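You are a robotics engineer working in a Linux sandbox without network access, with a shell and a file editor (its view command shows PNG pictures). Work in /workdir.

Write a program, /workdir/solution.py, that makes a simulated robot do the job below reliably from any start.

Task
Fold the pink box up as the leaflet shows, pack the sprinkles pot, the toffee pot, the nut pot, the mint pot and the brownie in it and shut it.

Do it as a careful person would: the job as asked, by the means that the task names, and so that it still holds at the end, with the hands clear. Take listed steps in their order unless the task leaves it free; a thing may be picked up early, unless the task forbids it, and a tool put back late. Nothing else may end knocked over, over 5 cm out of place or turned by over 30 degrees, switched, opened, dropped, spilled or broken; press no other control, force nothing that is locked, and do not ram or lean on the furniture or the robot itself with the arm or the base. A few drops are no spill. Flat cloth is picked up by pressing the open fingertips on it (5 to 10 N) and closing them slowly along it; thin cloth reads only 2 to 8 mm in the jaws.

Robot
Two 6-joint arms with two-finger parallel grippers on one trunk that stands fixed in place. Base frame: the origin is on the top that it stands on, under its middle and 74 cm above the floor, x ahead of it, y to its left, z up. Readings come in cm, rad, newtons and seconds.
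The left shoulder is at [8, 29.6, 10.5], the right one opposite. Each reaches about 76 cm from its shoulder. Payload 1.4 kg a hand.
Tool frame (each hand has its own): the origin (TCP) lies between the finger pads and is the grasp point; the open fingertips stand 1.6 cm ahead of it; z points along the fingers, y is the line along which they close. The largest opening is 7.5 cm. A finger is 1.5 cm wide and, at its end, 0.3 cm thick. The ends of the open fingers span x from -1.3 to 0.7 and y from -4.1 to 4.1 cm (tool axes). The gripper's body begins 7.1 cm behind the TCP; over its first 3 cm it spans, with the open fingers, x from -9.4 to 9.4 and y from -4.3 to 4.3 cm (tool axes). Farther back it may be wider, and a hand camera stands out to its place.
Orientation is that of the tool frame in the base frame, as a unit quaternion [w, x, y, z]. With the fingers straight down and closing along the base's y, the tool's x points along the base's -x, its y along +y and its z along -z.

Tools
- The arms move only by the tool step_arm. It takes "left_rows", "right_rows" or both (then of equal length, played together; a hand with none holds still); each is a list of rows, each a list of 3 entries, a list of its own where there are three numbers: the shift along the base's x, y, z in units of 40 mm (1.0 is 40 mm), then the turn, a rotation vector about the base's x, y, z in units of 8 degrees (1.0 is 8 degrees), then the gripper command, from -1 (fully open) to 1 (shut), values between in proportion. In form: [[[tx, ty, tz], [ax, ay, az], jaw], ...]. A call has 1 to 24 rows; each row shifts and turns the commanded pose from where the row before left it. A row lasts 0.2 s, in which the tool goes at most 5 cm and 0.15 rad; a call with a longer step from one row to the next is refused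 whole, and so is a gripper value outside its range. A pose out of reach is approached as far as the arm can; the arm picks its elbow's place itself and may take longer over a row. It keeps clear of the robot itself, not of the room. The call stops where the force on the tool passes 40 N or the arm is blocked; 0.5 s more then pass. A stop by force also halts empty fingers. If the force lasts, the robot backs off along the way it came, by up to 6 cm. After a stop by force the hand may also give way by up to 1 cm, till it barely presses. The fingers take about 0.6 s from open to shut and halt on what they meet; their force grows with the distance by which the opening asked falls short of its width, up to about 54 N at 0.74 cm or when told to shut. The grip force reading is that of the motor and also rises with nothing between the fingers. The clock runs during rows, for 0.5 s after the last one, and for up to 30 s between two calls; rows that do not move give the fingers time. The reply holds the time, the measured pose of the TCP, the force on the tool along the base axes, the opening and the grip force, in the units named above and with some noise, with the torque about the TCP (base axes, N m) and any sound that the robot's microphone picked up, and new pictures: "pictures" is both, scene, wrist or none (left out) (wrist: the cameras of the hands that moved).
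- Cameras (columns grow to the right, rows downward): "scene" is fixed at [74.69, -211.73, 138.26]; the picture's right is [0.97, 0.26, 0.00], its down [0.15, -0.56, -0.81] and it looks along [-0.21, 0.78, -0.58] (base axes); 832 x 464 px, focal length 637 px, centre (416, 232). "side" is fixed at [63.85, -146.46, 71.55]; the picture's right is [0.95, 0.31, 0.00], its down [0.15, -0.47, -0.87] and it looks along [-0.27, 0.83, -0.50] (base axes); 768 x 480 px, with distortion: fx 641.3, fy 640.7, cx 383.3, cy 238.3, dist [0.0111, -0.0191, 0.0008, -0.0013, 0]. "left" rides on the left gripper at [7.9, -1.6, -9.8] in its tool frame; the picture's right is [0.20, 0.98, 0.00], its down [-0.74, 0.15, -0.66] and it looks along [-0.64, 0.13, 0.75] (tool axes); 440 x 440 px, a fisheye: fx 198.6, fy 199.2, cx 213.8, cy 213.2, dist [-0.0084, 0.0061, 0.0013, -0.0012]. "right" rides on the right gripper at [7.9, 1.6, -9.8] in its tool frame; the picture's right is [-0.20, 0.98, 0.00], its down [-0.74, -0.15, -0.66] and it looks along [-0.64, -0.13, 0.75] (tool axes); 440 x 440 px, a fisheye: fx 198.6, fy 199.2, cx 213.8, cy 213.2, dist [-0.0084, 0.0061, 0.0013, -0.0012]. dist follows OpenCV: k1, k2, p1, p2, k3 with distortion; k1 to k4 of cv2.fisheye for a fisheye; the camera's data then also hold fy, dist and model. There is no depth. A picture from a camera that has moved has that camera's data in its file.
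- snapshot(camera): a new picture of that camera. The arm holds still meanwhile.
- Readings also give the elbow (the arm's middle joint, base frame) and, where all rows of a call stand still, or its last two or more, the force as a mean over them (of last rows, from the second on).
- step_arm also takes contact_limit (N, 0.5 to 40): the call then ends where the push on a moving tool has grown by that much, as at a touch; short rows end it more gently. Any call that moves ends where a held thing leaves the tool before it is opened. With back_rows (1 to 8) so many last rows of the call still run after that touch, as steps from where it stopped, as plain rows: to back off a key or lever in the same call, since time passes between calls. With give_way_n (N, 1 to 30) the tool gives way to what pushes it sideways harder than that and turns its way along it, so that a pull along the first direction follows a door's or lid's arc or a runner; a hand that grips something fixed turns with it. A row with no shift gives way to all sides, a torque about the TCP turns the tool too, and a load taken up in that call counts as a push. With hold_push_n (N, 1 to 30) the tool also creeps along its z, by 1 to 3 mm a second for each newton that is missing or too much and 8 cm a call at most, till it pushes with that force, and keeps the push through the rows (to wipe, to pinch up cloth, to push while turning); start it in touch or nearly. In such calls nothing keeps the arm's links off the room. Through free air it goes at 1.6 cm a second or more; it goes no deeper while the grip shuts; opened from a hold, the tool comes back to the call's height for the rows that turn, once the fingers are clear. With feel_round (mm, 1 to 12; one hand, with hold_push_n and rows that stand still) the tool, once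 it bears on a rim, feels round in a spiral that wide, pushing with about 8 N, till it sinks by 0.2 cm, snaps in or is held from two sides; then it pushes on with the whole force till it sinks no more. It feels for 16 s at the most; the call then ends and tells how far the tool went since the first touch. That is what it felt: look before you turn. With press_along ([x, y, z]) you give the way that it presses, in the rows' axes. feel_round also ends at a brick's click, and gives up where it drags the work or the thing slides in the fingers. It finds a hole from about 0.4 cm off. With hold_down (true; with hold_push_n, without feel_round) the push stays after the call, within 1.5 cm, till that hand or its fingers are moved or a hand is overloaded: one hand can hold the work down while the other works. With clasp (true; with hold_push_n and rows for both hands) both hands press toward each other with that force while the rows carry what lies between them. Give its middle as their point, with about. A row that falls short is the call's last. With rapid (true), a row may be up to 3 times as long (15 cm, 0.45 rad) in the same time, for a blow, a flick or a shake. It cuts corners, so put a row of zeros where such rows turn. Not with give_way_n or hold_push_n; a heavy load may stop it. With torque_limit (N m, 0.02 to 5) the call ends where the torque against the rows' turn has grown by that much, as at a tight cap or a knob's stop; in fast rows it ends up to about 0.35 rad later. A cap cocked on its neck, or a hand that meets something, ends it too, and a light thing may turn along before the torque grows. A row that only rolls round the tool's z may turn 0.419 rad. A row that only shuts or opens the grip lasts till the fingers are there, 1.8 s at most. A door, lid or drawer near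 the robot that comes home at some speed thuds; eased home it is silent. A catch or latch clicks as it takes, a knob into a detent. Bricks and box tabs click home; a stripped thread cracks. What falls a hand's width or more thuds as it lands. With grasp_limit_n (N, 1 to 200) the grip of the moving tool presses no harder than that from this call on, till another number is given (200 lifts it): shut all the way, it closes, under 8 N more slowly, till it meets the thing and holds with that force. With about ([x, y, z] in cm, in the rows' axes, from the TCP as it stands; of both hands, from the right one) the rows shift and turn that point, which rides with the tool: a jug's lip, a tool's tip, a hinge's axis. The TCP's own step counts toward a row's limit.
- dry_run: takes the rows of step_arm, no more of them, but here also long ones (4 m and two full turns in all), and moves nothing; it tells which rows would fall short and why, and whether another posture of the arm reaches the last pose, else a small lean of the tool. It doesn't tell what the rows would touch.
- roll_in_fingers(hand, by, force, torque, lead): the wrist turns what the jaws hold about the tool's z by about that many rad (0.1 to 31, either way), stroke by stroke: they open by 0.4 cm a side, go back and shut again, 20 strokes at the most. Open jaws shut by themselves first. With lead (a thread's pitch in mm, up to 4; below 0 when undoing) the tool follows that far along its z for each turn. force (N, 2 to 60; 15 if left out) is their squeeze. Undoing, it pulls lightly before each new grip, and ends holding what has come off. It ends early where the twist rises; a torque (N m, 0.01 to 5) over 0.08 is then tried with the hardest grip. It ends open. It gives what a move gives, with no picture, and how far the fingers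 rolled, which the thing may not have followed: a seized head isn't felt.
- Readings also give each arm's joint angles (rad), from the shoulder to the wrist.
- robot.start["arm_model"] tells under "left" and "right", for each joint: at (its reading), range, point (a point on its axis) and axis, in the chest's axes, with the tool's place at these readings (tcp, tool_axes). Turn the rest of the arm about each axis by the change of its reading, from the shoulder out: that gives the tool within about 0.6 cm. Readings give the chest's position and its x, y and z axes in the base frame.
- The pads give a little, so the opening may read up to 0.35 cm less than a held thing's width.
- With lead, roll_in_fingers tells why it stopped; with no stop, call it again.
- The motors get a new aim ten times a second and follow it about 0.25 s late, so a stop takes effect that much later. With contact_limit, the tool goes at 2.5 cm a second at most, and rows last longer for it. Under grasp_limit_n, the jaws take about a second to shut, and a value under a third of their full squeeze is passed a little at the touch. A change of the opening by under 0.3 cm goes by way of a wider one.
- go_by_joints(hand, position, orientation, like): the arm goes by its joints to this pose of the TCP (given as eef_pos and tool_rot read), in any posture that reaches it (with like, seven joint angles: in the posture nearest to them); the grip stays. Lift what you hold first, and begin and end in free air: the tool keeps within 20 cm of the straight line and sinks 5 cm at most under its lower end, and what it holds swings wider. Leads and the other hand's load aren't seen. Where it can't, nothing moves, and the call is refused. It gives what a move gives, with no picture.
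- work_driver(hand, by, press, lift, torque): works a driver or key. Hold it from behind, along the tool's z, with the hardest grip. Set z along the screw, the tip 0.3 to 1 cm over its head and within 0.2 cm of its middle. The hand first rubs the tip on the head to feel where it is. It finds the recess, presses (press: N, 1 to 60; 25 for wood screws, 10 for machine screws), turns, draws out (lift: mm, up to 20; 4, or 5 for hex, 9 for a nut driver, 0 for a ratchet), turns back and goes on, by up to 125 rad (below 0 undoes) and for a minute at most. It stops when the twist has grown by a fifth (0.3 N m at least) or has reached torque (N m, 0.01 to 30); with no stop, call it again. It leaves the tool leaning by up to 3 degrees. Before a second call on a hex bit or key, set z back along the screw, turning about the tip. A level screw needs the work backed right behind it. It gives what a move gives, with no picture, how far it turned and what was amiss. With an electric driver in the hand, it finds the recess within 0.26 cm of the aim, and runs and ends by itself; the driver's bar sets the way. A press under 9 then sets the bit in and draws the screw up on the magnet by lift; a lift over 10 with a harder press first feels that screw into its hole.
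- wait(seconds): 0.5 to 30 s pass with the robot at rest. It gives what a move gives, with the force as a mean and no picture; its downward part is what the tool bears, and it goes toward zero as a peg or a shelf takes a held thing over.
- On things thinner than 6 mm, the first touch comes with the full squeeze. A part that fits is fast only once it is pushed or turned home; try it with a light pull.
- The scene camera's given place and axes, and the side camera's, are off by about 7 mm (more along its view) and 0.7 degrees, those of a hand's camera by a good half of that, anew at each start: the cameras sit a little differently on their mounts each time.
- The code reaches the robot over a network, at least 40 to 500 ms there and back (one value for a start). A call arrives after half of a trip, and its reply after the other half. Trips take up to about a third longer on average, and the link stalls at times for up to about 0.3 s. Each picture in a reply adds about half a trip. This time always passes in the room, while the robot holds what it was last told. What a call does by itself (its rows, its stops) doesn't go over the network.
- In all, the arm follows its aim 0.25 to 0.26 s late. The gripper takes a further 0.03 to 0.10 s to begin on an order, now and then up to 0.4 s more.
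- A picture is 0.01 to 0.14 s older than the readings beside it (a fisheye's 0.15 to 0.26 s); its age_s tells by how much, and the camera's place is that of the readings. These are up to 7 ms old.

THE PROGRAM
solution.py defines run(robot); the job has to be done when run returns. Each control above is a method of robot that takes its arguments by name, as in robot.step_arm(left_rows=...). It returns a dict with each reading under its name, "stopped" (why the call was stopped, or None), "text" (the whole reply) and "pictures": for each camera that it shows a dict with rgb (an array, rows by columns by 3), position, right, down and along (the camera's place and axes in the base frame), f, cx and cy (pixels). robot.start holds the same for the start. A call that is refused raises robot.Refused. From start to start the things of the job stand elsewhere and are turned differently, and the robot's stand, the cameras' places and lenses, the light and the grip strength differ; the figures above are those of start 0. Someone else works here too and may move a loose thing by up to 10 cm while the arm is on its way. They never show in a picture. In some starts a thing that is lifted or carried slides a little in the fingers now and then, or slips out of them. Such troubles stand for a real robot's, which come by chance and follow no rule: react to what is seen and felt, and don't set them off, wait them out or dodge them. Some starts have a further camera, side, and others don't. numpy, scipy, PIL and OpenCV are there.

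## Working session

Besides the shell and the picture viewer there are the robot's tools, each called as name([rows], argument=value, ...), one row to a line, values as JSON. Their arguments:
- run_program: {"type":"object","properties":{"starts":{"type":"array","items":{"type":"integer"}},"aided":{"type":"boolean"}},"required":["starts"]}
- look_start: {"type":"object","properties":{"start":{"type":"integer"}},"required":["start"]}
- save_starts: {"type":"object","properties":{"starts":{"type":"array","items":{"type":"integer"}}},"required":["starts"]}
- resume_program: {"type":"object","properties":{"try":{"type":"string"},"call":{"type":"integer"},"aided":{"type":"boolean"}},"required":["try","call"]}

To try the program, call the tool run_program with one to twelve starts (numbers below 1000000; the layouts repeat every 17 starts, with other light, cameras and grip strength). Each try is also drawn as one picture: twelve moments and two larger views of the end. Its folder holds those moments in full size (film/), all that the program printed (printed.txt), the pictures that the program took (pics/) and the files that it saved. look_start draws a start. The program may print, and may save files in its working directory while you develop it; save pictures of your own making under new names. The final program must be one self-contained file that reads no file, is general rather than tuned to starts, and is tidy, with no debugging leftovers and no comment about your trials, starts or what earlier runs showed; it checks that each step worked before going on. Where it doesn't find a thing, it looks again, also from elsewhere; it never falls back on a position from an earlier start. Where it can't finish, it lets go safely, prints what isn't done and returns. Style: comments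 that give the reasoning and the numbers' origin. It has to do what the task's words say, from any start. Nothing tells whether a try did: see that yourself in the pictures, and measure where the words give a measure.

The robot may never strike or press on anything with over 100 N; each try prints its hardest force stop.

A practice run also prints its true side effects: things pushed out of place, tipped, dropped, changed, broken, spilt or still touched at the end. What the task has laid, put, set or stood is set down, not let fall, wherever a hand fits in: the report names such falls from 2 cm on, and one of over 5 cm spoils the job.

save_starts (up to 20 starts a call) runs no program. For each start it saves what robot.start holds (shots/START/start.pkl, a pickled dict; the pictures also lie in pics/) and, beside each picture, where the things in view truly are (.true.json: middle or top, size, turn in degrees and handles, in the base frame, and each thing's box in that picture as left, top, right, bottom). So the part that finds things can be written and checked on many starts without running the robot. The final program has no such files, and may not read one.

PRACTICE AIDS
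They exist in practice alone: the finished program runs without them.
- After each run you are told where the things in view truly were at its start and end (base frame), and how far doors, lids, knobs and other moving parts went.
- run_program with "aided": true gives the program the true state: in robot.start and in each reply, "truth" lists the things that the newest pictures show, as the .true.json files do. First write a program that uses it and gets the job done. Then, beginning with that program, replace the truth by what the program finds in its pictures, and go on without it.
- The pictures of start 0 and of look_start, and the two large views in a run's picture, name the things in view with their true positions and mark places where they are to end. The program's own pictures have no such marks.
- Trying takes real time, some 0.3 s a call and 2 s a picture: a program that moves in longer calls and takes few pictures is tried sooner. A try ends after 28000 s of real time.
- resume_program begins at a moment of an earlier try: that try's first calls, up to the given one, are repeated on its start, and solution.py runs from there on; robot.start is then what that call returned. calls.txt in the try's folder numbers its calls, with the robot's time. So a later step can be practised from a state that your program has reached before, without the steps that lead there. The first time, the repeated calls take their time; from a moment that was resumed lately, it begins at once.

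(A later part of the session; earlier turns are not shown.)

```bash
cd /workdir; ls; wc -l src/*.py dev/full.py dev/hooks.py dev/common.py dev/mock.py; cat dev/full.py dev/hooks.py dev/common.py b.sh p.sh
```

```text
b.sh
dev
log.pkl
m.png
p.sh
pics
q.sh
r.sh
runs
s.sh
shots
solution.py
src
src_0500
start0
survey.pkl
t.sh
  147 src/00_head.py
  237 src/10_vision.py
  307 src/20_hand.py
   49 src/25_find.py
   18 src/26_start.py
   90 src/27_things.py
  371 src/30_fold.py
  118 src/35_pick.py
  116 src/40_lid.py
  136 src/50_job.py
    2 dev/full.py
  102 dev/hooks.py
   15 dev/common.py
   59 dev/mock.py
 1767 total
def job(robot):
    robot=Counted(robot); h=find_blank(robot); whole_job(h); PEEK(h,'scene')

# ======== development hooks
import pickle, sys, os, time
np.set_printoptions(precision=2,suppress=True,linewidth=200)
import builtins
def print(*a,**k):
    if 'MOCK' in globals(): builtins.print(*a,**k)
    else:
        with open('log.txt','a') as f: builtins.print(*a,file=f,**k)
class Counted:
    def __init__(s,robot,n=0): s.robot=robot; s.n=n; s.start=robot.start; s.Refused=robot.Refused; s.truth={}; s.note(robot.start)
    def note(s,r):
        s.fresh=[t['name'] for t in r.get('truth') or []]
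        for t in r.get('truth') or []: s.truth[t['name']]=t
    def __getattr__(s,k):
        f=getattr(s.robot,k)
        def g(**kw):
            s.n+=1; r=f(**kw); s.note(r); return r
        return g
def where():
    f=sys._getframe(2)
    while f.f_code.co_name in ('move','go','trim','fit','look','travel','settle','glance','draw_in','track','withdraw','press','descend'): f=f.f_back
    return f'{f.f_code.co_name}:{f.f_lineno}'
def CHECK(h,steps):
    if steps:
        c=min((h.off_other(p,R),k) for k,(p,R,g) in enumerate(steps))
        if c[0]<3: print('   !! other arm',round(c[0],1),'row',c[1],'of',len(steps),h.name,where())
    m=[margin(p,R) for p,R,g in steps]
    if m and min(m)<0.02: i=int(np.argmin(m)); print('   !! margin',round(min(m),2),'row',i,'of',len(m),where(),joints(*steps[i][:2])[0],np.round(m[max(0,i-4):i+4],2),steps[i][0])
    worst=(99,)
    for k,(p,R,g) in enumerate(steps):
        H=np.vstack([HULL,[(4+a,b,-16.6) for a in(-4,4) for b in (-4,4)],[(x,y,-8) for x in (-9.4,-6,-3) for y in (-4.3,0,4.3)]]); H[H[:,2]>0,1]*=((g or h.opening)/2+.3)/4.3
        d=h.off_leaflet(H@R.T+p); P=(H@R.T+p)@h.M; i=d.argmin(); worst=min(worst,(round(d[i],1),k,str(H[i]),round(P[i]@table(1,0)),round(P[i]@table(0,1)),round(P[i,2])))
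    if worst[0]<1.5: print('   !! leaflet',*worst,'of',len(steps),h.name,where())
    if THINGS and steps and not where().startswith('move_thing'):
        def near(p,R,g):
            H=np.vstack([FINGERS[::6]+np.sign(FINGERS[::6]*Y)*(g or 0)/2,[(x,y,z) for x in np.linspace(-9.4,2,7) for y in (-4.3,0,4.3) for z in (-7.1,-10)],[(x,1.6,-9.5) for x in (5,7,10)],[(4+a,b,z) for a in(-4,0,4) for b in (-4,0,4) for z in (-12,-16.6,-20)]])@R.T+p
            return min(off_thing(H@h.M,t).min() for t in THINGS)
        c=min(near(*q) for q in steps)
        if c<1.2: print('   !! thing',round(c,1),h.name,where())
    def low(p,R,g):
        H=HULL.copy(); k=H[:,2]>0; H[k,1]*=(g/2+.3)/4.3; return p[2]+(H@R[2]).min()
    if steps and min(low(*q) for q in steps)<-2.8: print('   !! low',round(min(low(*q) for q in steps),2),where())
LOG=[]
def SHOW(h):
    LOG.append((h.cmd,h.read_p,h.read_R,h.force,h.M[1,1]*h.M@np.array(h.reply[h.name+'_torque']),h.reply['stopped']))
    if type(h.robot.robot).__name__!='Mock': pickle.dump(LOG,open('moves.pkl','wb'))
    r=h.reply; p,R=h.pose(); a,A=h.aim(); c,B=h.box()
    extra=[l[:150] for l in r['text'].split('\n') if l and not l.startswith(('left_','right_','chest','clock','stop','picture')) and 'allow a turn' not in l]
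    print(f"#{h.robot.n}{h.name[0]} {where():15s} t={r['clock']:.0f} box{B.T@(p-c)} err{B.T@(p-a)} r{np.degrees(B.T@log(R@A.T)).round(1)} F{(B.T@h.force).round(0)} o={h.opening}/{h.gap:.2f} g={r[h.name+'_grip_force']} {(r['stopped'] or '')[:110]}",extra or '')
SHORT={'left side':'sideL','right side':'sideR','left front ear':'earFL','right front ear':'earFR','left back ear':'earBL','right back ear':'earBR','front wall':'front','wall top':'top','inner wall':'inner','back wall':'back','lid':'lid','lid flap':'flap','left lid wing':'wingL','right lid wing':'wingR'}
def TRUTH(h):
    if not hasattr(h.robot,'fresh'): return ''
    out=[]
    for n in h.robot.fresh:
        t=h.robot.truth[n]
        if 'moves' in t and abs(t['now'])>1.4: out.append(f"{SHORT.get(n[9:],n)}={t['now']:.0f}")
        elif n=='pink box': out.append(f"BOX{t['centre']} {t['yaw']:.0f} tilt{t['tilt']}".replace(', ',','))
    return ' '.join(sorted(out))
def draw_fit(view,f,k=2):
    im=cv2.resize(view.rgb[...,::-1],None,fx=k,fy=k,interpolation=cv2.INTER_CUBIC).copy()
    if f:
        e=edge_points(view,f['R'],f['p'],f['angles']); hit=set(f['e']['k'][f['hit']])
        for uv,i in zip(e['uv'],e['k']):
            cv2.circle(im,tuple(np.round((uv+.5)*k*16-8).astype(int)),14,(0,255,0) if i in hit else (0,0,255),-1,cv2.LINE_AA,4)
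    return im
def FIT(h,views,fits,free):
    sd=dict(zip(CREASES,np.degrees(np.sqrt(np.diag(h.P)[FOLDS])))); A=h.angles
    print(f"#{h.robot.n}    fit {h.name[0]}",' '.join(f"{f['hit'][f['plain']].sum()}/{f['plain'].sum()}+{f['hit'][~f['plain']].sum()}/{(~f['plain']).sum()}" if f else 'none' for f in fits),f"A={agreement(fits):.1f} box{h.x[BOX][:2].round(1)} {math.degrees(h.x[17]):.1f}",' '.join(f"{n}={A[n]:.0f}~{sd[n]:.1f}" for n in free),'| T:',TRUTH(h))
    if type(h.robot.robot).__name__!='Mock': cv2.imwrite(f'fit{h.robot.n:03d}.jpg',np.hstack([draw_fit(v,f,1.4) for v,f in zip(views,fits)]))
THINGS=[]
def SAVE(tag,*hands,things=None):
    if things is not None: THINGS[:]=things
    d=[{k:v for k,v in h.__dict__.items() if k not in('robot','reply','other')} for h in hands]; robot=hands[0].robot
    more={'things':[(t.kind,t.p,t.turn,t.score) for t in THINGS]}
    if type(robot.robot).__name__!='Mock': pickle.dump((robot.n,d,more),open(f'state_{tag}.pkl','wb'))
    print(f'=== saved {tag} at call {robot.n}')
def LOAD(robot,path):
    n,d,more=pickle.loads(bytes.fromhex(STATES[path])); robot=Counted(robot,n)
    if isinstance(d,dict): d=[d]
    THINGS[:]=[Thing(*t) for t in more.get('things',[])]
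    hands=[Hand(robot,d[0]['name']),Hand(robot,'left' if d[0]['name']=='right' else 'right')]
    for h,e in zip(hands,d):
        if 'angles' in e:
            h.x[:18]=e.pop('x'); h.P[:18,:18]=e.pop('P'); h.expect(0.1,**e.pop('angles'))
        h.__dict__.update(e)
    hands[0].other,hands[1].other=hands[1],hands[0]
    return hands
def BEGIN(robot):
    robot=Counted(robot); t=robot.truth['pink box']; h=Hand(robot,'right' if t['centre'][1]<0 else 'left')
    m=h.M[1,1]; h.x[BOX]=t['centre'][0],m*t['centre'][1],math.radians(t['yaw'] if m>0 else 180-t['yaw']); return h
def PEEK(h,cam='side'):
    if cam not in h.robot.start['pictures']: cam='scene'
    r=h.robot.snapshot(camera=cam); print(f'#{h.robot.n}    peek',TRUTH(h))
def TIPS(h,w):
    p,R=h.pose(); c,B=h.box()
    def tips(p,R,g): return np.array([B.T@(p+REACH*R[:,2]+k*g/2*R[:,1]-c) for k in(-1,1)])
    T=tips(p,R,h.opening); print('      tips',*T.round(1),'off',*(T-tips(*w)).round(1))
def TRY(h,f,*a,**k):
    try: return f(h,*a,**k)
    except Stopped as e:
        print('FAILED',f.__name__,a,str(e)[:100]); PEEK(h); h.go(None,None,5,grasp_limit_n=200,may_stop=True); h.withdraw(3,5,may_stop=True)
def down(h,pitch=0,lean=0,roll=0):
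    """fingers down, camera toward the lid; pitch: tips away from the lid; lean: tips toward box +x"""
    return rot(h.dir(0,-1,0),lean)@rot(h.dir(-1,0,0),pitch)@frame(-Z,h.dir(Y))@rot(Z,roll)
def calibrate(h):
    views=[]
    for x,y,z,pi,le,ro in [(0,0,12,5,0,0),(0,-12,8,20,0,0),(6,0,6,10,25,0),(0,-8,7,5,0,70),(-8,-2,5,25,-25,0),(0,-8,6,10,0,-60),(0,4,5,-10,0,0),(0,-4,18,30,0,0)]:
        h.go(h.at(x,y,z),down(h,pi,le,ro),rest=0)
        v=h.view(); views.append(v)
        if len(views)==1: h.learn_mount(views)
        h.study([v],(0,0))
    h.learn_mount(views)
def run(robot):
    try: job(robot)
    except (Stopped,GiveUp) as e:
        import traceback; builtins.print('ABORT',repr(e)[:200]); print('ABORT',repr(e)[:200],[f'{f.name}:{f.lineno}' for f in traceback.extract_tb(e.__traceback__)][1:])
cat src/[0-8]*.py dev/hooks.py dev/common.py $1 > solution.py
python3 - $1 <<'P'
import re,sys
open('solution.py','a').write('\nSTATES='+repr({p:open('runs/'+p,'rb').read().hex() for p in re.findall(r"LOAD\(robot,'([^']+)'",open(sys.argv[1]).read())})+'\n')
P
d=${D:-$(ls -td runs/* | head -1)}; echo $d; date +%T; cut -c1-${1:-220} $d/log.txt
```

```bash
cd /workdir; cat src/00_head.py src/20_hand.py
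```

```text
import math

import cv2
import numpy as np
from scipy.spatial import cKDTree
from scipy.spatial.transform import Rotation

X, Y, Z = np.eye(3)


class GiveUp(Exception):
    """A step cannot be done; the text says which."""


class Stopped(Exception):
    """A move has not got to its end."""


def unit(v):
    v = np.asarray(v, float)
    return v / np.linalg.norm(v)


def exp(v):
    """Rotation matrix of a rotation vector in radians."""
    return cv2.Rodrigues(np.asarray(v, float))[0]


def log(R):
    return Rotation.from_matrix(R).as_rotvec()


def rot(axis, degrees):
    return exp(unit(axis) * math.radians(degrees))


def frame(z, x):
    """Tool axes with the fingers along z and the camera as near to x as can be."""
    z = unit(z)
    x = unit(x - z * (x @ z))
    return np.stack([x, np.cross(z, x), z], 1)


def heading(degrees):
    return np.array([math.cos(math.radians(degrees)), math.sin(math.radians(degrees)), 0.0])


def bearing(v):
    return math.degrees(math.atan2(v[1], v[0]))


def wrap(degrees, period=360):
    return (degrees + period / 2) % period - period / 2


# ---------------------------------------------------------------- the arm's geometry
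# Lengths and ranges are those of robot.start["arm_model"] for the right arm.
# The left arm is its mirror image and is worked in a mirrored world.
SHOULDER = np.array([6.0, -30.0, 10.5])
UPPER_ARM, FOREARM, FOREARM_BEND, WRIST_LINK = 26.4, 25.224, 0.2402, 7.4
WRIST_TO_TCP = np.array([4.4, 0.0, 16.62])
JOINT_LOW = np.array([-2.583, -1.536, FOREARM_BEND + 0.2, -1.536, 0.035, -2.059])
JOINT_HIGH = np.array([3.019, 2.059, 3.054, 1.536, 3.107, 2.059])


def joints(p, R):
    """Joint angles for a tool pose, with each joint's axis and a point on it."""
    wrist = p - R @ WRIST_TO_TCP
    w = wrist - SHOULDER
    q1 = math.atan2(w[1], w[0])
    out, side = np.array([math.cos(q1), math.sin(q1), 0]), np.array([-math.sin(q1), math.cos(q1), 0])
    z = R[:, 2]
    pitch = math.atan2(z @ out, z[2]) % (2 * math.pi)
    link = math.sin(pitch) * out + math.cos(pitch) * Z
    u, v = (w - WRIST_LINK * link) @ out - 2, (w - WRIST_LINK * link)[2]
    cos_elbow = (u * u + v * v - UPPER_ARM ** 2 - FOREARM ** 2) / (2 * UPPER_ARM * FOREARM)
    elbow = math.acos(min(1, max(-1, cos_elbow)))
    q2 = math.atan2(u, v) - math.atan2(FOREARM * math.sin(elbow), UPPER_ARM + FOREARM * math.cos(elbow))
    q3 = elbow + FOREARM_BEND
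    x0 = math.cos(pitch) * out - math.sin(pitch) * Z
    y0 = np.cross(z, x0)
    q = np.array([q1, q2, q3, pitch - q2 - q3, math.acos(min(1, max(-1, z @ side))),
                  math.atan2(R[:, 0] @ y0, R[:, 0] @ x0)])
    p2 = SHOULDER + 2 * out
    p3 = p2 + UPPER_ARM * (math.sin(q2) * out + math.cos(q2) * Z)
    return q, np.array([Z, side, side, side, x0, z]), np.array([SHOULDER, p2, p3, wrist - WRIST_LINK * link, wrist, wrist])


def forward(q):
    """The tool pose for these joint angles."""
    out, side = heading(math.degrees(q[0])), heading(math.degrees(q[0]) + 90)
    def along(angle): return math.sin(angle) * out + math.cos(angle) * Z
    pitch = q[1] + q[2] + q[3]
    wrist = SHOULDER + 2 * out + UPPER_ARM * along(q[1]) + FOREARM * along(q[1] + q[2] - FOREARM_BEND) + WRIST_LINK * along(pitch)
    z = math.sin(q[4]) * along(pitch) + math.cos(q[4]) * side
    R = exp(q[5] * z) @ frame(z, along(pitch + math.pi / 2))
    return wrist + R @ WRIST_TO_TCP, R


def outward(p):
    """The level direction from the shoulder to this point."""
    return unit((p - SHOULDER) * [1, 1, 0])


def foot_room(p, R):
    """How far the hand's camera is from the axis of the arm's first joint."""
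    return math.hypot(*(p + R @ [7.9, 1.6, -9.8] - SHOULDER)[:2])


def margin(p, R):
    """How far (rad) the nearest joint is from its stop, or the hand's camera from the arm's own foot (15 cm count as 1)."""
    q = joints(p, R)[0]
    return min((q - JOINT_LOW).min(), (JOINT_HIGH - q).min(), (foot_room(p, R) - 9.5) / 15)


def spheres(p, R):
    """Balls (middle, radius) that cover the arm: upper arm, forearm, wrist link, wrist motor, hand, rail, camera, fingers."""
    _, axes, at = joints(p, R); wrist = at[4]
    rods = ((at[1], at[2], 3.8), (at[2], at[3], 3.8), (at[3], wrist - 4 * axes[4], 3.5), (wrist, wrist - 6 * axes[4], 3.5), (wrist, wrist + 8 * R[:, 2], 4),
            (p + R @ [-8, 0, -8.6], p + R @ [2, 0, -8.6], 3), (p + R @ [0, 0, -12], p + R @ [9, 1.6, -11], 2.5), (p + R @ [-2, 0, -7], p, 2.5))
    return np.array([(*(a + (b - a) * t), r) for a, b, r in rods for t in np.linspace(0, 1, 2 + int(np.linalg.norm(b - a) / 3))])


def within_reach(p, R):
    """This pose, or the one next to it that the joints' stops allow."""
    q = joints(p, R)[0]; allowed = np.clip(q, JOINT_LOW + 0.03, JOINT_HIGH - 0.03)
    return (p, R) if (q == allowed).all() else forward(allowed)


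def steps_to(a, b, cm, degrees):
    """Even steps from one pose (place, axes, gap) to another, none longer than given."""
    r = log(b[1] @ a[1].T); n = max(1, math.ceil(max(np.linalg.norm(b[0] - a[0]) / cm, math.degrees(np.linalg.norm(r)) / degrees) - 1e-6))
    return [(a[0] + (b[0] - a[0]) * t, exp(r * t) @ a[1], a[2] + (b[2] - a[2]) * t) for t in np.arange(1, n + 1) / n]


# N cm per rad, measured by pressing a fingertip on the table.
STIFFNESS = np.array([200.0, 300, 350, 18, 17, 8]) * 100


def loaded(p, R, force, point):
    """The pose to ask for, so that the soft joints stand at (p, R) while the tool presses with this force at this point."""
    _, axes, at = joints(p, R)
    give = np.cross(axes, point - at) @ force / STIFFNESS
    for j in range(5, -1, -1):
        H = exp(give[j] * axes[j])
        p, R = at[j] + H @ (p - at[j]), H @ R
    return p, R

# ---------------------------------------------------------------- one hand
TIP = 1.6
MIRROR = np.diag([1.0, -1.0, 1.0])
# State of the calibration: 6 joint offsets, 3 sags, camera mount (3 turns, 3 shifts), box x, y, yaw, its creases.
JOINTS, SAG, TURN, SHIFT, BOX, FOLDS = slice(0, 6), slice(6, 9), slice(9, 12), slice(12, 15), slice(15, 18), slice(18, None)
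STATE = 18 + len(CREASES)


# The hand's outermost points in tool axes: open fingertips, body, camera.
HULL = np.array([(x, y, z) for y in (-4.3, 4.3) for x, z in ((0, 1.7), (-9.4, -7.1), (-4, -7.1), (2, -7.1))] + [(10, y, -9) for y in (-1, 4)])
BODY = HULL[HULL[:, 2] < 0]
# More points on the hand, about 4 cm apart: between the fingers, on the body and round the wrist.
SKIN = np.vstack([HULL, [(x, y, z) for y in (-4.3, 0, 4.3) for x, z in ((0, 1.7), (-4, -3), (1, -3), (-9.4, -7.1), (-6, -7.1), (2, -7.1), (-9.4, -10))],
                  [(6, 1.6, -9)], [(x, y, z) for x in (-8.4, -4.4, -0.4) for y in (-4, 0, 4) for z in (-13, -16.6, -20)]])


def off_hand(P, p, R):
    """How far points are from the hand's body, wrist, camera and shut fingers."""
    q = (P - p) @ R; d = TIP - q[:, 2]
    blocks = (((-3.7, 0, -8.5), (5.7, 4.3, 1.7)), ((-4.4, 0, -15), (4, 4, 5)), ((8.5, 1.6, -10.5), (1.5, 1.5, 1.5)))
    fingers = np.max([0.84 * (-q[:, 0] - 0.7 - 0.65 * d), q[:, 0] - 1.4, np.abs(q[:, 1]) - 0.5 - 0.2 * d, -d, d - 8.7], 0)
    return np.min([fingers] + [(np.abs(q - middle) - half).max(1) for middle, half in blocks], 0)


def lowest(p, R):
    return p[2] + (HULL @ R[2]).min()


def table(s, n):
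    """A point so far along the table's edge, and away from it, from the robot's middle."""
    return np.array([s + n, n - s, 0]) / math.sqrt(2)


def hover(p, R, over):
    """This pose raised till the hand is so high over the table; tilted outward where the wrist's stop calls for it."""
    tried = []
    for tilt in range(0, 64, 4):
        Q = rot(np.cross(outward(p), Z), tilt) @ R
        q = p + Z * max(0, over - lowest(p, Q)); tried.append((margin(q, Q) - 0.001 * tilt, q, Q))
        if margin(q, Q) > 0.05: return q, Q
    return max(tried, key=lambda t: t[0])[1:]


def mirrored(name):
    return name[:-1] + {'L': 'R', 'R': 'L'}.get(name[-1], name[-1])


class Hand:
    """Moves one arm in true coordinates, and learns from the box how these differ from the readings."""
    def __init__(s, robot, name):
        s.robot, s.name = robot, name
        s.M = MIRROR if name == 'left' else np.eye(3)
        s.x = np.zeros(STATE); s.x[SAG] = np.radians([0.14, 0.27, 0.55])
        s.P = np.diag(np.r_[np.radians([1.0, 2, 2, 2.5, 2.5, 3]), np.radians([0.06, 0.12, 0.3]), np.radians([0.5] * 3), [0.4] * 3, 2, 2, 0.1, [0.002] * len(CREASES)] ** 2)
        s.read(robot.start); s.sync(); s.gap = s.opening; s.clicks = 0
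        # The leaflet's foot, its axes and half its width; until it is seen, all the room that it may take.
        s.leaflet = s.M @ table(35, 15), s.M @ rot(Z, -45), 30

    def read(s, reply):
        s.reply = reply; w, *v = reply[s.name + '_tool_rot']
        s.read_p = s.M @ np.array(reply[s.name + '_eef_pos'], float)
        s.read_R = s.M @ Rotation.from_quat([*v, w]).as_matrix() @ s.M
        s.force = s.M @ np.array(reply[s.name + '_wrist_force'], float)
        s.opening = reply[s.name + '_opening']; s.body = spheres(*s.pose())

    def picture(s, pic):
        if s.name == 'right': return pic
        pic = dict(pic, rgb=np.ascontiguousarray(pic['rgb'][:, ::-1]), cx=pic['rgb'].shape[1] - 1 - pic['cx'])
        for key, sign in (('position', 1), ('right', -1), ('down', 1), ('along', 1)): pic[key] = sign * MIRROR @ pic[key]
        if pic.get('model') == 'radial': pic['dist'] = np.array(pic['dist']) * [1, 1, 1, -1, 1]
        return pic

    @staticmethod
    def levers(p, R):
        _, axes, at = joints(p, R)
        masses = ((1.2, (at[1] + at[2]) / 2, 1), (1.0, (at[2] + at[3]) / 2, 2), (0.6, at[4], 3), (0.9, p - 12 * R[:, 2], 3))
        out = np.cross(axes[1], Z)
        return axes, at, np.array([sum(0.0981 * m * ((c - at[j]) @ out) for m, c, last in masses if j <= last) for j in (1, 2, 3)])

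    def bent(s, p, R, sign):
        """Reading -> truth (sign 1), truth -> reading (sign -1)."""
        axes, at, torque = s.levers(p, R); d = s.x[JOINTS].copy(); d[1:4] += s.x[SAG] * torque
        for j in range(5, -1, -1):
            H = exp(sign * d[j] * axes[j]); p, R = at[j] + H @ (p - at[j]), H @ R
        return p, R

    def pose(s): return s.bent(s.read_p, s.read_R, 1)

    def sync(s):
        s.cmd = s.read_p, s.read_R; s.bias = np.zeros(6)

    def off_leaflet(s, P):
        """How far points are from the leaflet, which is 27 cm high and leans back by 27 degrees."""
        foot, axes, half = s.leaflet; along, back, up = np.moveaxis((P - foot) @ axes, -1, 0)
        return np.max([np.abs(along) - half, up - 27, 0.45 * up - 0.89 * back], 0)

    def off_other(s, p, R):
        """How far this arm, at this pose, is from the other arm as it stands."""
        a, b = spheres(p, R), s.other.body
        return (np.linalg.norm(a[:, None, :3] - b[:, :3] @ MIRROR, axis=2) - a[:, 3:] - b[:, 3]).min()

    def aim(s): return s.bent(*s.cmd, 1)

    def move(s, way, speed=3.0, turn=7.0, rest=0, picture=False, trimmed=False, may_stop=False, **options):
        """Through the poses (place, axes, gap; None: as before) at cm and degrees a row. Returns why it stopped."""
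        last, steps = (*s.aim(), s.gap), [(*s.cmd, s.gap)]; asked = []
        if way and not trimmed: s.bias = np.zeros(6)
        for p, R, g in way:
            pose = last[0] if p is None else p + s.bias[:3], last[1] if R is None else exp(s.bias[3:]) @ R, last[2] if g is None else g
            # The robot refuses a row of over 5 cm or 8.6 degrees, and ends the call at one out of reach.
            for q, Q, gap in steps_to(last, pose, speed, turn):
                steps += steps_to(steps[-1], (*within_reach(*s.bent(q, Q, -1)), gap), 4.9, 8.5); asked.append((*s.bent(q, Q, -1), gap))
            last = pose
        steps = steps[1:] + steps[-1:] * rest
        CHECK(s, asked)
        while steps:
            part, steps, rows = steps[:24], steps[24:], []
            for p, R, g in part:
                turned = log(s.M @ R @ s.cmd[1].T @ s.M)
                # The jaws make a change of under 0.3 cm by way of a wider opening, which would let go.
                if abs(g - s.gap) < 0.33 and 0 < g < 7.4: g = s.gap
                rows.append([(s.M @ (p - s.cmd[0]) / 4).tolist(), (np.degrees(turned) / 8).tolist(), float(np.clip(1 - g / 3.75, -1, 1))])
                s.cmd, s.gap = (p, R), g
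            s.read(s.robot.step_arm(**{s.name + '_rows': rows}, pictures='wrist' if picture and not steps else 'none', **options))
            s.clicks += s.reply['text'].count('click')
            why = s.reply['stopped'] or ('out of reach' if 'out of reach' in s.reply['text'] else None)
            if why:
                s.sync(); break
        if way or why: SHOW(s)
        if why and not may_stop: raise Stopped(why)
        return why

    def go(s, p=None, R=None, gap=None, **options): return s.move([(p, R, gap)], **options)

    def note_lag(s):
        q, Q = s.pose(); a, A = s.aim(); s.bias = np.r_[a - q, log(A @ Q.T)]

    def trim(s, p, R, **options):
        """In free air: take out what the joints' friction left of the way."""
        s.note_lag()
        return s.go(p, R, rest=1, trimmed=True, **options)

    def press(s, way, **options):
        """A move against card that is not gripped: the robot may take its sliding for a lost load, and stop."""
        bias = s.bias
        for pose in way:
            for last in (False, False, True):
                s.bias = bias; why = s.go(*pose, trimmed=True, may_stop=not last, **options)
                if not why: break
                if 'left the tool' not in why: raise Stopped(why)

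    def track(s, way, most=26.0, **options):
        """Push something that gives: each step asks for as much more as the soft arm fell short at the last one."""
        for pose in way:
            s.note_lag(); s.press([pose], **{'speed': 2.0, 'turn': 8.0, **options}); TIPS(s, pose)
            if np.linalg.norm(s.force) > most: raise Stopped('the card does not give')

    def settle(s, p, R, gap=None, within=0.13, **options):
        why = s.go(p, R, gap, **options)
        for _ in range(3):
            if why or np.linalg.norm(s.pose()[0] - p) < within: break
            why = s.trim(p, R)
        return why

    def descend(s, p, R, heights, gap=None):
        """Down to this pose in stages. The joints' friction then acts one way only, and each stage makes up for the last one's error."""
        s.go(*hover(p + heights[0] * Z, R, -9), gap, speed=2)
        for z in heights[1:]: s.note_lag(); s.go(*hover(p + z * Z, R, -9), speed=1.5, trimmed=True)

    def travel(s, p, R, gap=None, over=9.0, clear=3.0, again=2, **options):
        """Up, across by the joints (which keeps them off their stops), and down to this pose."""
        card = s.card(); card = card[card[:, 2] > 1.5]
        def high(q, Q):
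            """Also so far clear over any card within 4 cm of the hand."""
            q, Q = hover(q, Q, over); P = q + SKIN @ Q.T
            lack = (card[:, 2] + clear - P[:, 2:]) * (np.linalg.norm(P[:, None, :2] - card[:, :2], axis=2) < 4)
            return hover(q, Q, lowest(q, Q) + lack.max(initial=0))
        a, b = high(*s.pose()), high(p, R)
        qa, qb = joints(*a)[0], joints(*b)[0]
        n = max(1, math.ceil(np.abs((qb - qa) * [1.4, 1, 1, 1, 1, 1]).max() / 0.13))
        across = [high(*forward(qa + (qb - qa) * t)) for t in np.arange(1, n + 1) / n]
        across = [(q + outward(q) * max(0, 10.5 - foot_room(q, Q)), Q) for q, Q in across]
        for q, Q in across[:-1]:
            while s.off_leaflet(q + HULL @ Q.T).min() < 4 and foot_room(q, Q) > 12: q -= outward(q)
        why = s.move([(*a, None)] + [(*q, gap) for q in across] + [(p, R, gap)], **{'speed': 4.0, 'turn': 8.0, 'may_stop': True, **options})
        # Where one row fell short, the rest of the way is planned anew from there.
        if why == 'out of reach' and again: s.travel(p, R, gap, over, clear, again - 1, **options)
        elif why: raise Stopped(why)

    def withdraw(s, back, up=0.0, gap=None, **options):
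        """Back along the fingers, and up."""
        p, R = s.pose(); p1 = p - back * R[:, 2]
        return s.move([(*hover(q, R, -9), gap) for q in (p1, p1 + up / 2 * Z, p1 + up * Z)[back == 0:3 if up else 1]], **options)

    def draw_in(s, toward=None):
        """Fold the arm to 25 cm from its shoulder, where it can swing past the leaflet; then swing it to this bearing."""
        turns = [joints(*s.pose())[0][0]] + ([] if toward is None else [math.radians(toward)])
        poses = [forward([b, -0.37, 1.94, 1.07, math.pi / 2, 0]) for b in turns]; over = 9
        def room(p, R): return s.off_leaflet(p + HULL @ R.T).min()
        while room(*hover(*poses[0], over)) < 3: over += 2
        for pose in poses: s.travel(*hover(*pose, over), 7.5, over=over, grasp_limit_n=200)

    # ---- the box frame
    def box(s): return np.array([*s.x[BOX][:2], 0.0]), rot(Z, math.degrees(s.x[BOX][2]))

    def at(s, *q):
        c, B = s.box(); return c + B @ np.array(q, float).ravel()

    def dir(s, *v): return s.box()[1] @ np.array(v, float).ravel()

    def on(s, panel, p, R, box=None, **angles):
        """Where a pose given on the flat blank gets to with this panel, for the box's present or given place."""
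        Rs, ts = placements({**s.angles, **angles}); k = NAMES.index(panel); c, B = box or s.box()
        return c + B @ (Rs[k] @ np.array(p, float) + ts[k]), B @ Rs[k] @ R

    def card(s, names=NAMES, **angles):
        c, B = s.box(); return c + card_points({**s.angles, **angles}, names) @ B.T

    def off_card(s):
        """A function that tells how far points are from the card as it stands now."""
        card = s.card(); tree = cKDTree(card[card[:, 2] > 1].tolist() + [[0, 0, -99]]); return lambda P: tree.query(P)[0] - CARD / 2

    def put(s, box):
        s.x[BOX] = *box[0][:2], math.radians(bearing(box[1][:, 0]))

    @property
    def angles(s): return dict(zip(CREASES, np.degrees(s.x[FOLDS])))

    def expect(s, spread=8.0, **angles):
        """These creases have been bent to about these angles."""
        for name, a in angles.items():
            i = 18 + CREASES.index(name); s.x[i] = math.radians(a)
            s.P[i, :] = s.P[:, i] = 0; s.P[i, i] = math.radians(spread) ** 2

    def hear(s, other):
        """Take over what the other hand knows of the box; in the mirrored world left and right change places."""
        s.x[BOX] = other.x[BOX] * [1, -1, -1] + [0, 0, math.pi]
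        s.P[BOX, :] = s.P[:, BOX] = 0; s.loosen(1.5, 2.5)
        s.leaflet = MIRROR @ other.leaflet[0], MIRROR @ other.leaflet[1], other.leaflet[2]
        s.expect(1.5, **{mirrored(n): a for n, a in other.angles.items()})

    def loosen(s, cm, degrees):
        s.P[BOX, BOX] += np.diag([cm, cm, math.radians(degrees)]) ** 2

    # ---- seeing
    def view(s, fresh=True):
        if fresh: s.move([], rest=1, picture=True)
        pic = s.picture(s.reply['pictures'][s.name]); told = Camera(pic)
        v = View(pic); v.opening = s.opening; v.read_pose = s.read_p, s.read_R
        v.mount = s.read_R.T @ (told.p - s.read_p), s.read_R.T @ told.R
        s.place(v)
        v.block(hand_outline(s.opening, v, v.tool_R, v.tool_p))
        return v

    def place(s, v):
        v.tool_p, v.tool_R = s.bent(*v.read_pose, 1)
        v.p, v.R = v.tool_p + v.tool_R @ (v.mount[0] + s.x[SHIFT]), v.tool_R @ exp(s.x[TURN]) @ v.mount[1]

    def learn_mount(s, views):
        """The fingertips' place in the picture tells how the camera sits on its mount."""
        for side in (-1, 1):
            for _ in range(2):
                found = []
                for v in views:
                    tip = APEX * [1, side, 1] + [0, side * v.opening / 2, 0]
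                    def pixel(x): return v.lens((tip - v.mount[0] - x[SHIFT]) @ exp(x[TURN]) @ v.mount[1])
                    a = find_apex(v, pixel(s.x))
                    if a is not None: found.append(a - pixel(s.x))
            if not found: continue
            H = np.stack([(pixel(s.x + 1e-4 * e) - pixel(s.x)) / 1e-4 for e in np.eye(STATE)], 1)
            K = s.P @ H.T @ np.linalg.inv(H @ s.P @ H.T + 0.7 ** 2 * np.eye(2))
            s.x = s.x + K @ np.median(found, 0); s.P = s.P - K @ H @ s.P

    def fit(s, v):
        """Lay the box on this picture, and learn from it. The box stands on the table and the hand is free."""
        s.place(v); c, B = s.box(); axes, at, torque = s.levers(v.tool_p, v.tool_R)
        H = np.zeros((6, STATE)); H[:, JOINTS] = np.vstack([axes.T, np.cross(axes, v.p - at).T])
        H[:, SAG] = H[:, 1:4] * torque; H[:3, TURN] = H[3:, SHIFT] = v.tool_R
        H[3:5, 15:17] = -np.eye(2); H[:, 17] = -np.r_[Z, np.cross(Z, v.p - c)]
        H = np.vstack([B.T @ H[:3], B.T @ H[3:], np.eye(STATE)[FOLDS]])
        # What the model leaves out acts mostly as play in the wrist.
        play = H[:, 3:6] * math.radians(0.2)
        C = H @ s.P @ H.T + play @ play.T + np.diag([math.radians(0.1) ** 2] * 3 + [0.06 ** 2] * 3 + [math.radians(0.2) ** 2] * len(CREASES))
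        f = fit_card(v, B.T @ v.R, B.T @ (v.p - c), C, s.angles, (30, 22, 14, 8, 5, 3, 2.5))
        if f is None: return None
        K = s.P @ H.T @ np.linalg.inv(C)
        s.x = s.x + K @ f['x']; s.P = s.P - K @ (C - f['cov']) @ K.T; s.P = (s.P + s.P.T) / 2
        return f

    def study(s, views, moved=(1.0, 2.0), **unsure):
        """Fit the views after something has moved. unsure: crease -> angles that it may have, the likeliest first."""
        s.loosen(*moved); x, P = s.x.copy(), s.P.copy()
        def attempt(guess):
            s.x, s.P = x.copy(), P.copy(); s.expect(**guess)
            fits = [s.fit(v) for v in views]
            return sum(f['score'] for f in fits if f), guess, s.x, s.P, fits
        top = attempt({name: guesses[0] for name, guesses in unsure.items()})
        for name, guesses in unsure.items():
            for a in guesses[1:]:
                other = attempt({**top[1], name: a})
                # A guess that merely hides the panel gets no marks against it, and must not win by that.
                i = 18 + CREASES.index(name)
                if other[0] > top[0] + 4 and s.P[i, i] < math.radians(4) ** 2: top = other
        _, _, s.x, s.P, fits = top
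        FIT(s, views, fits, unsure)
        return fits
```

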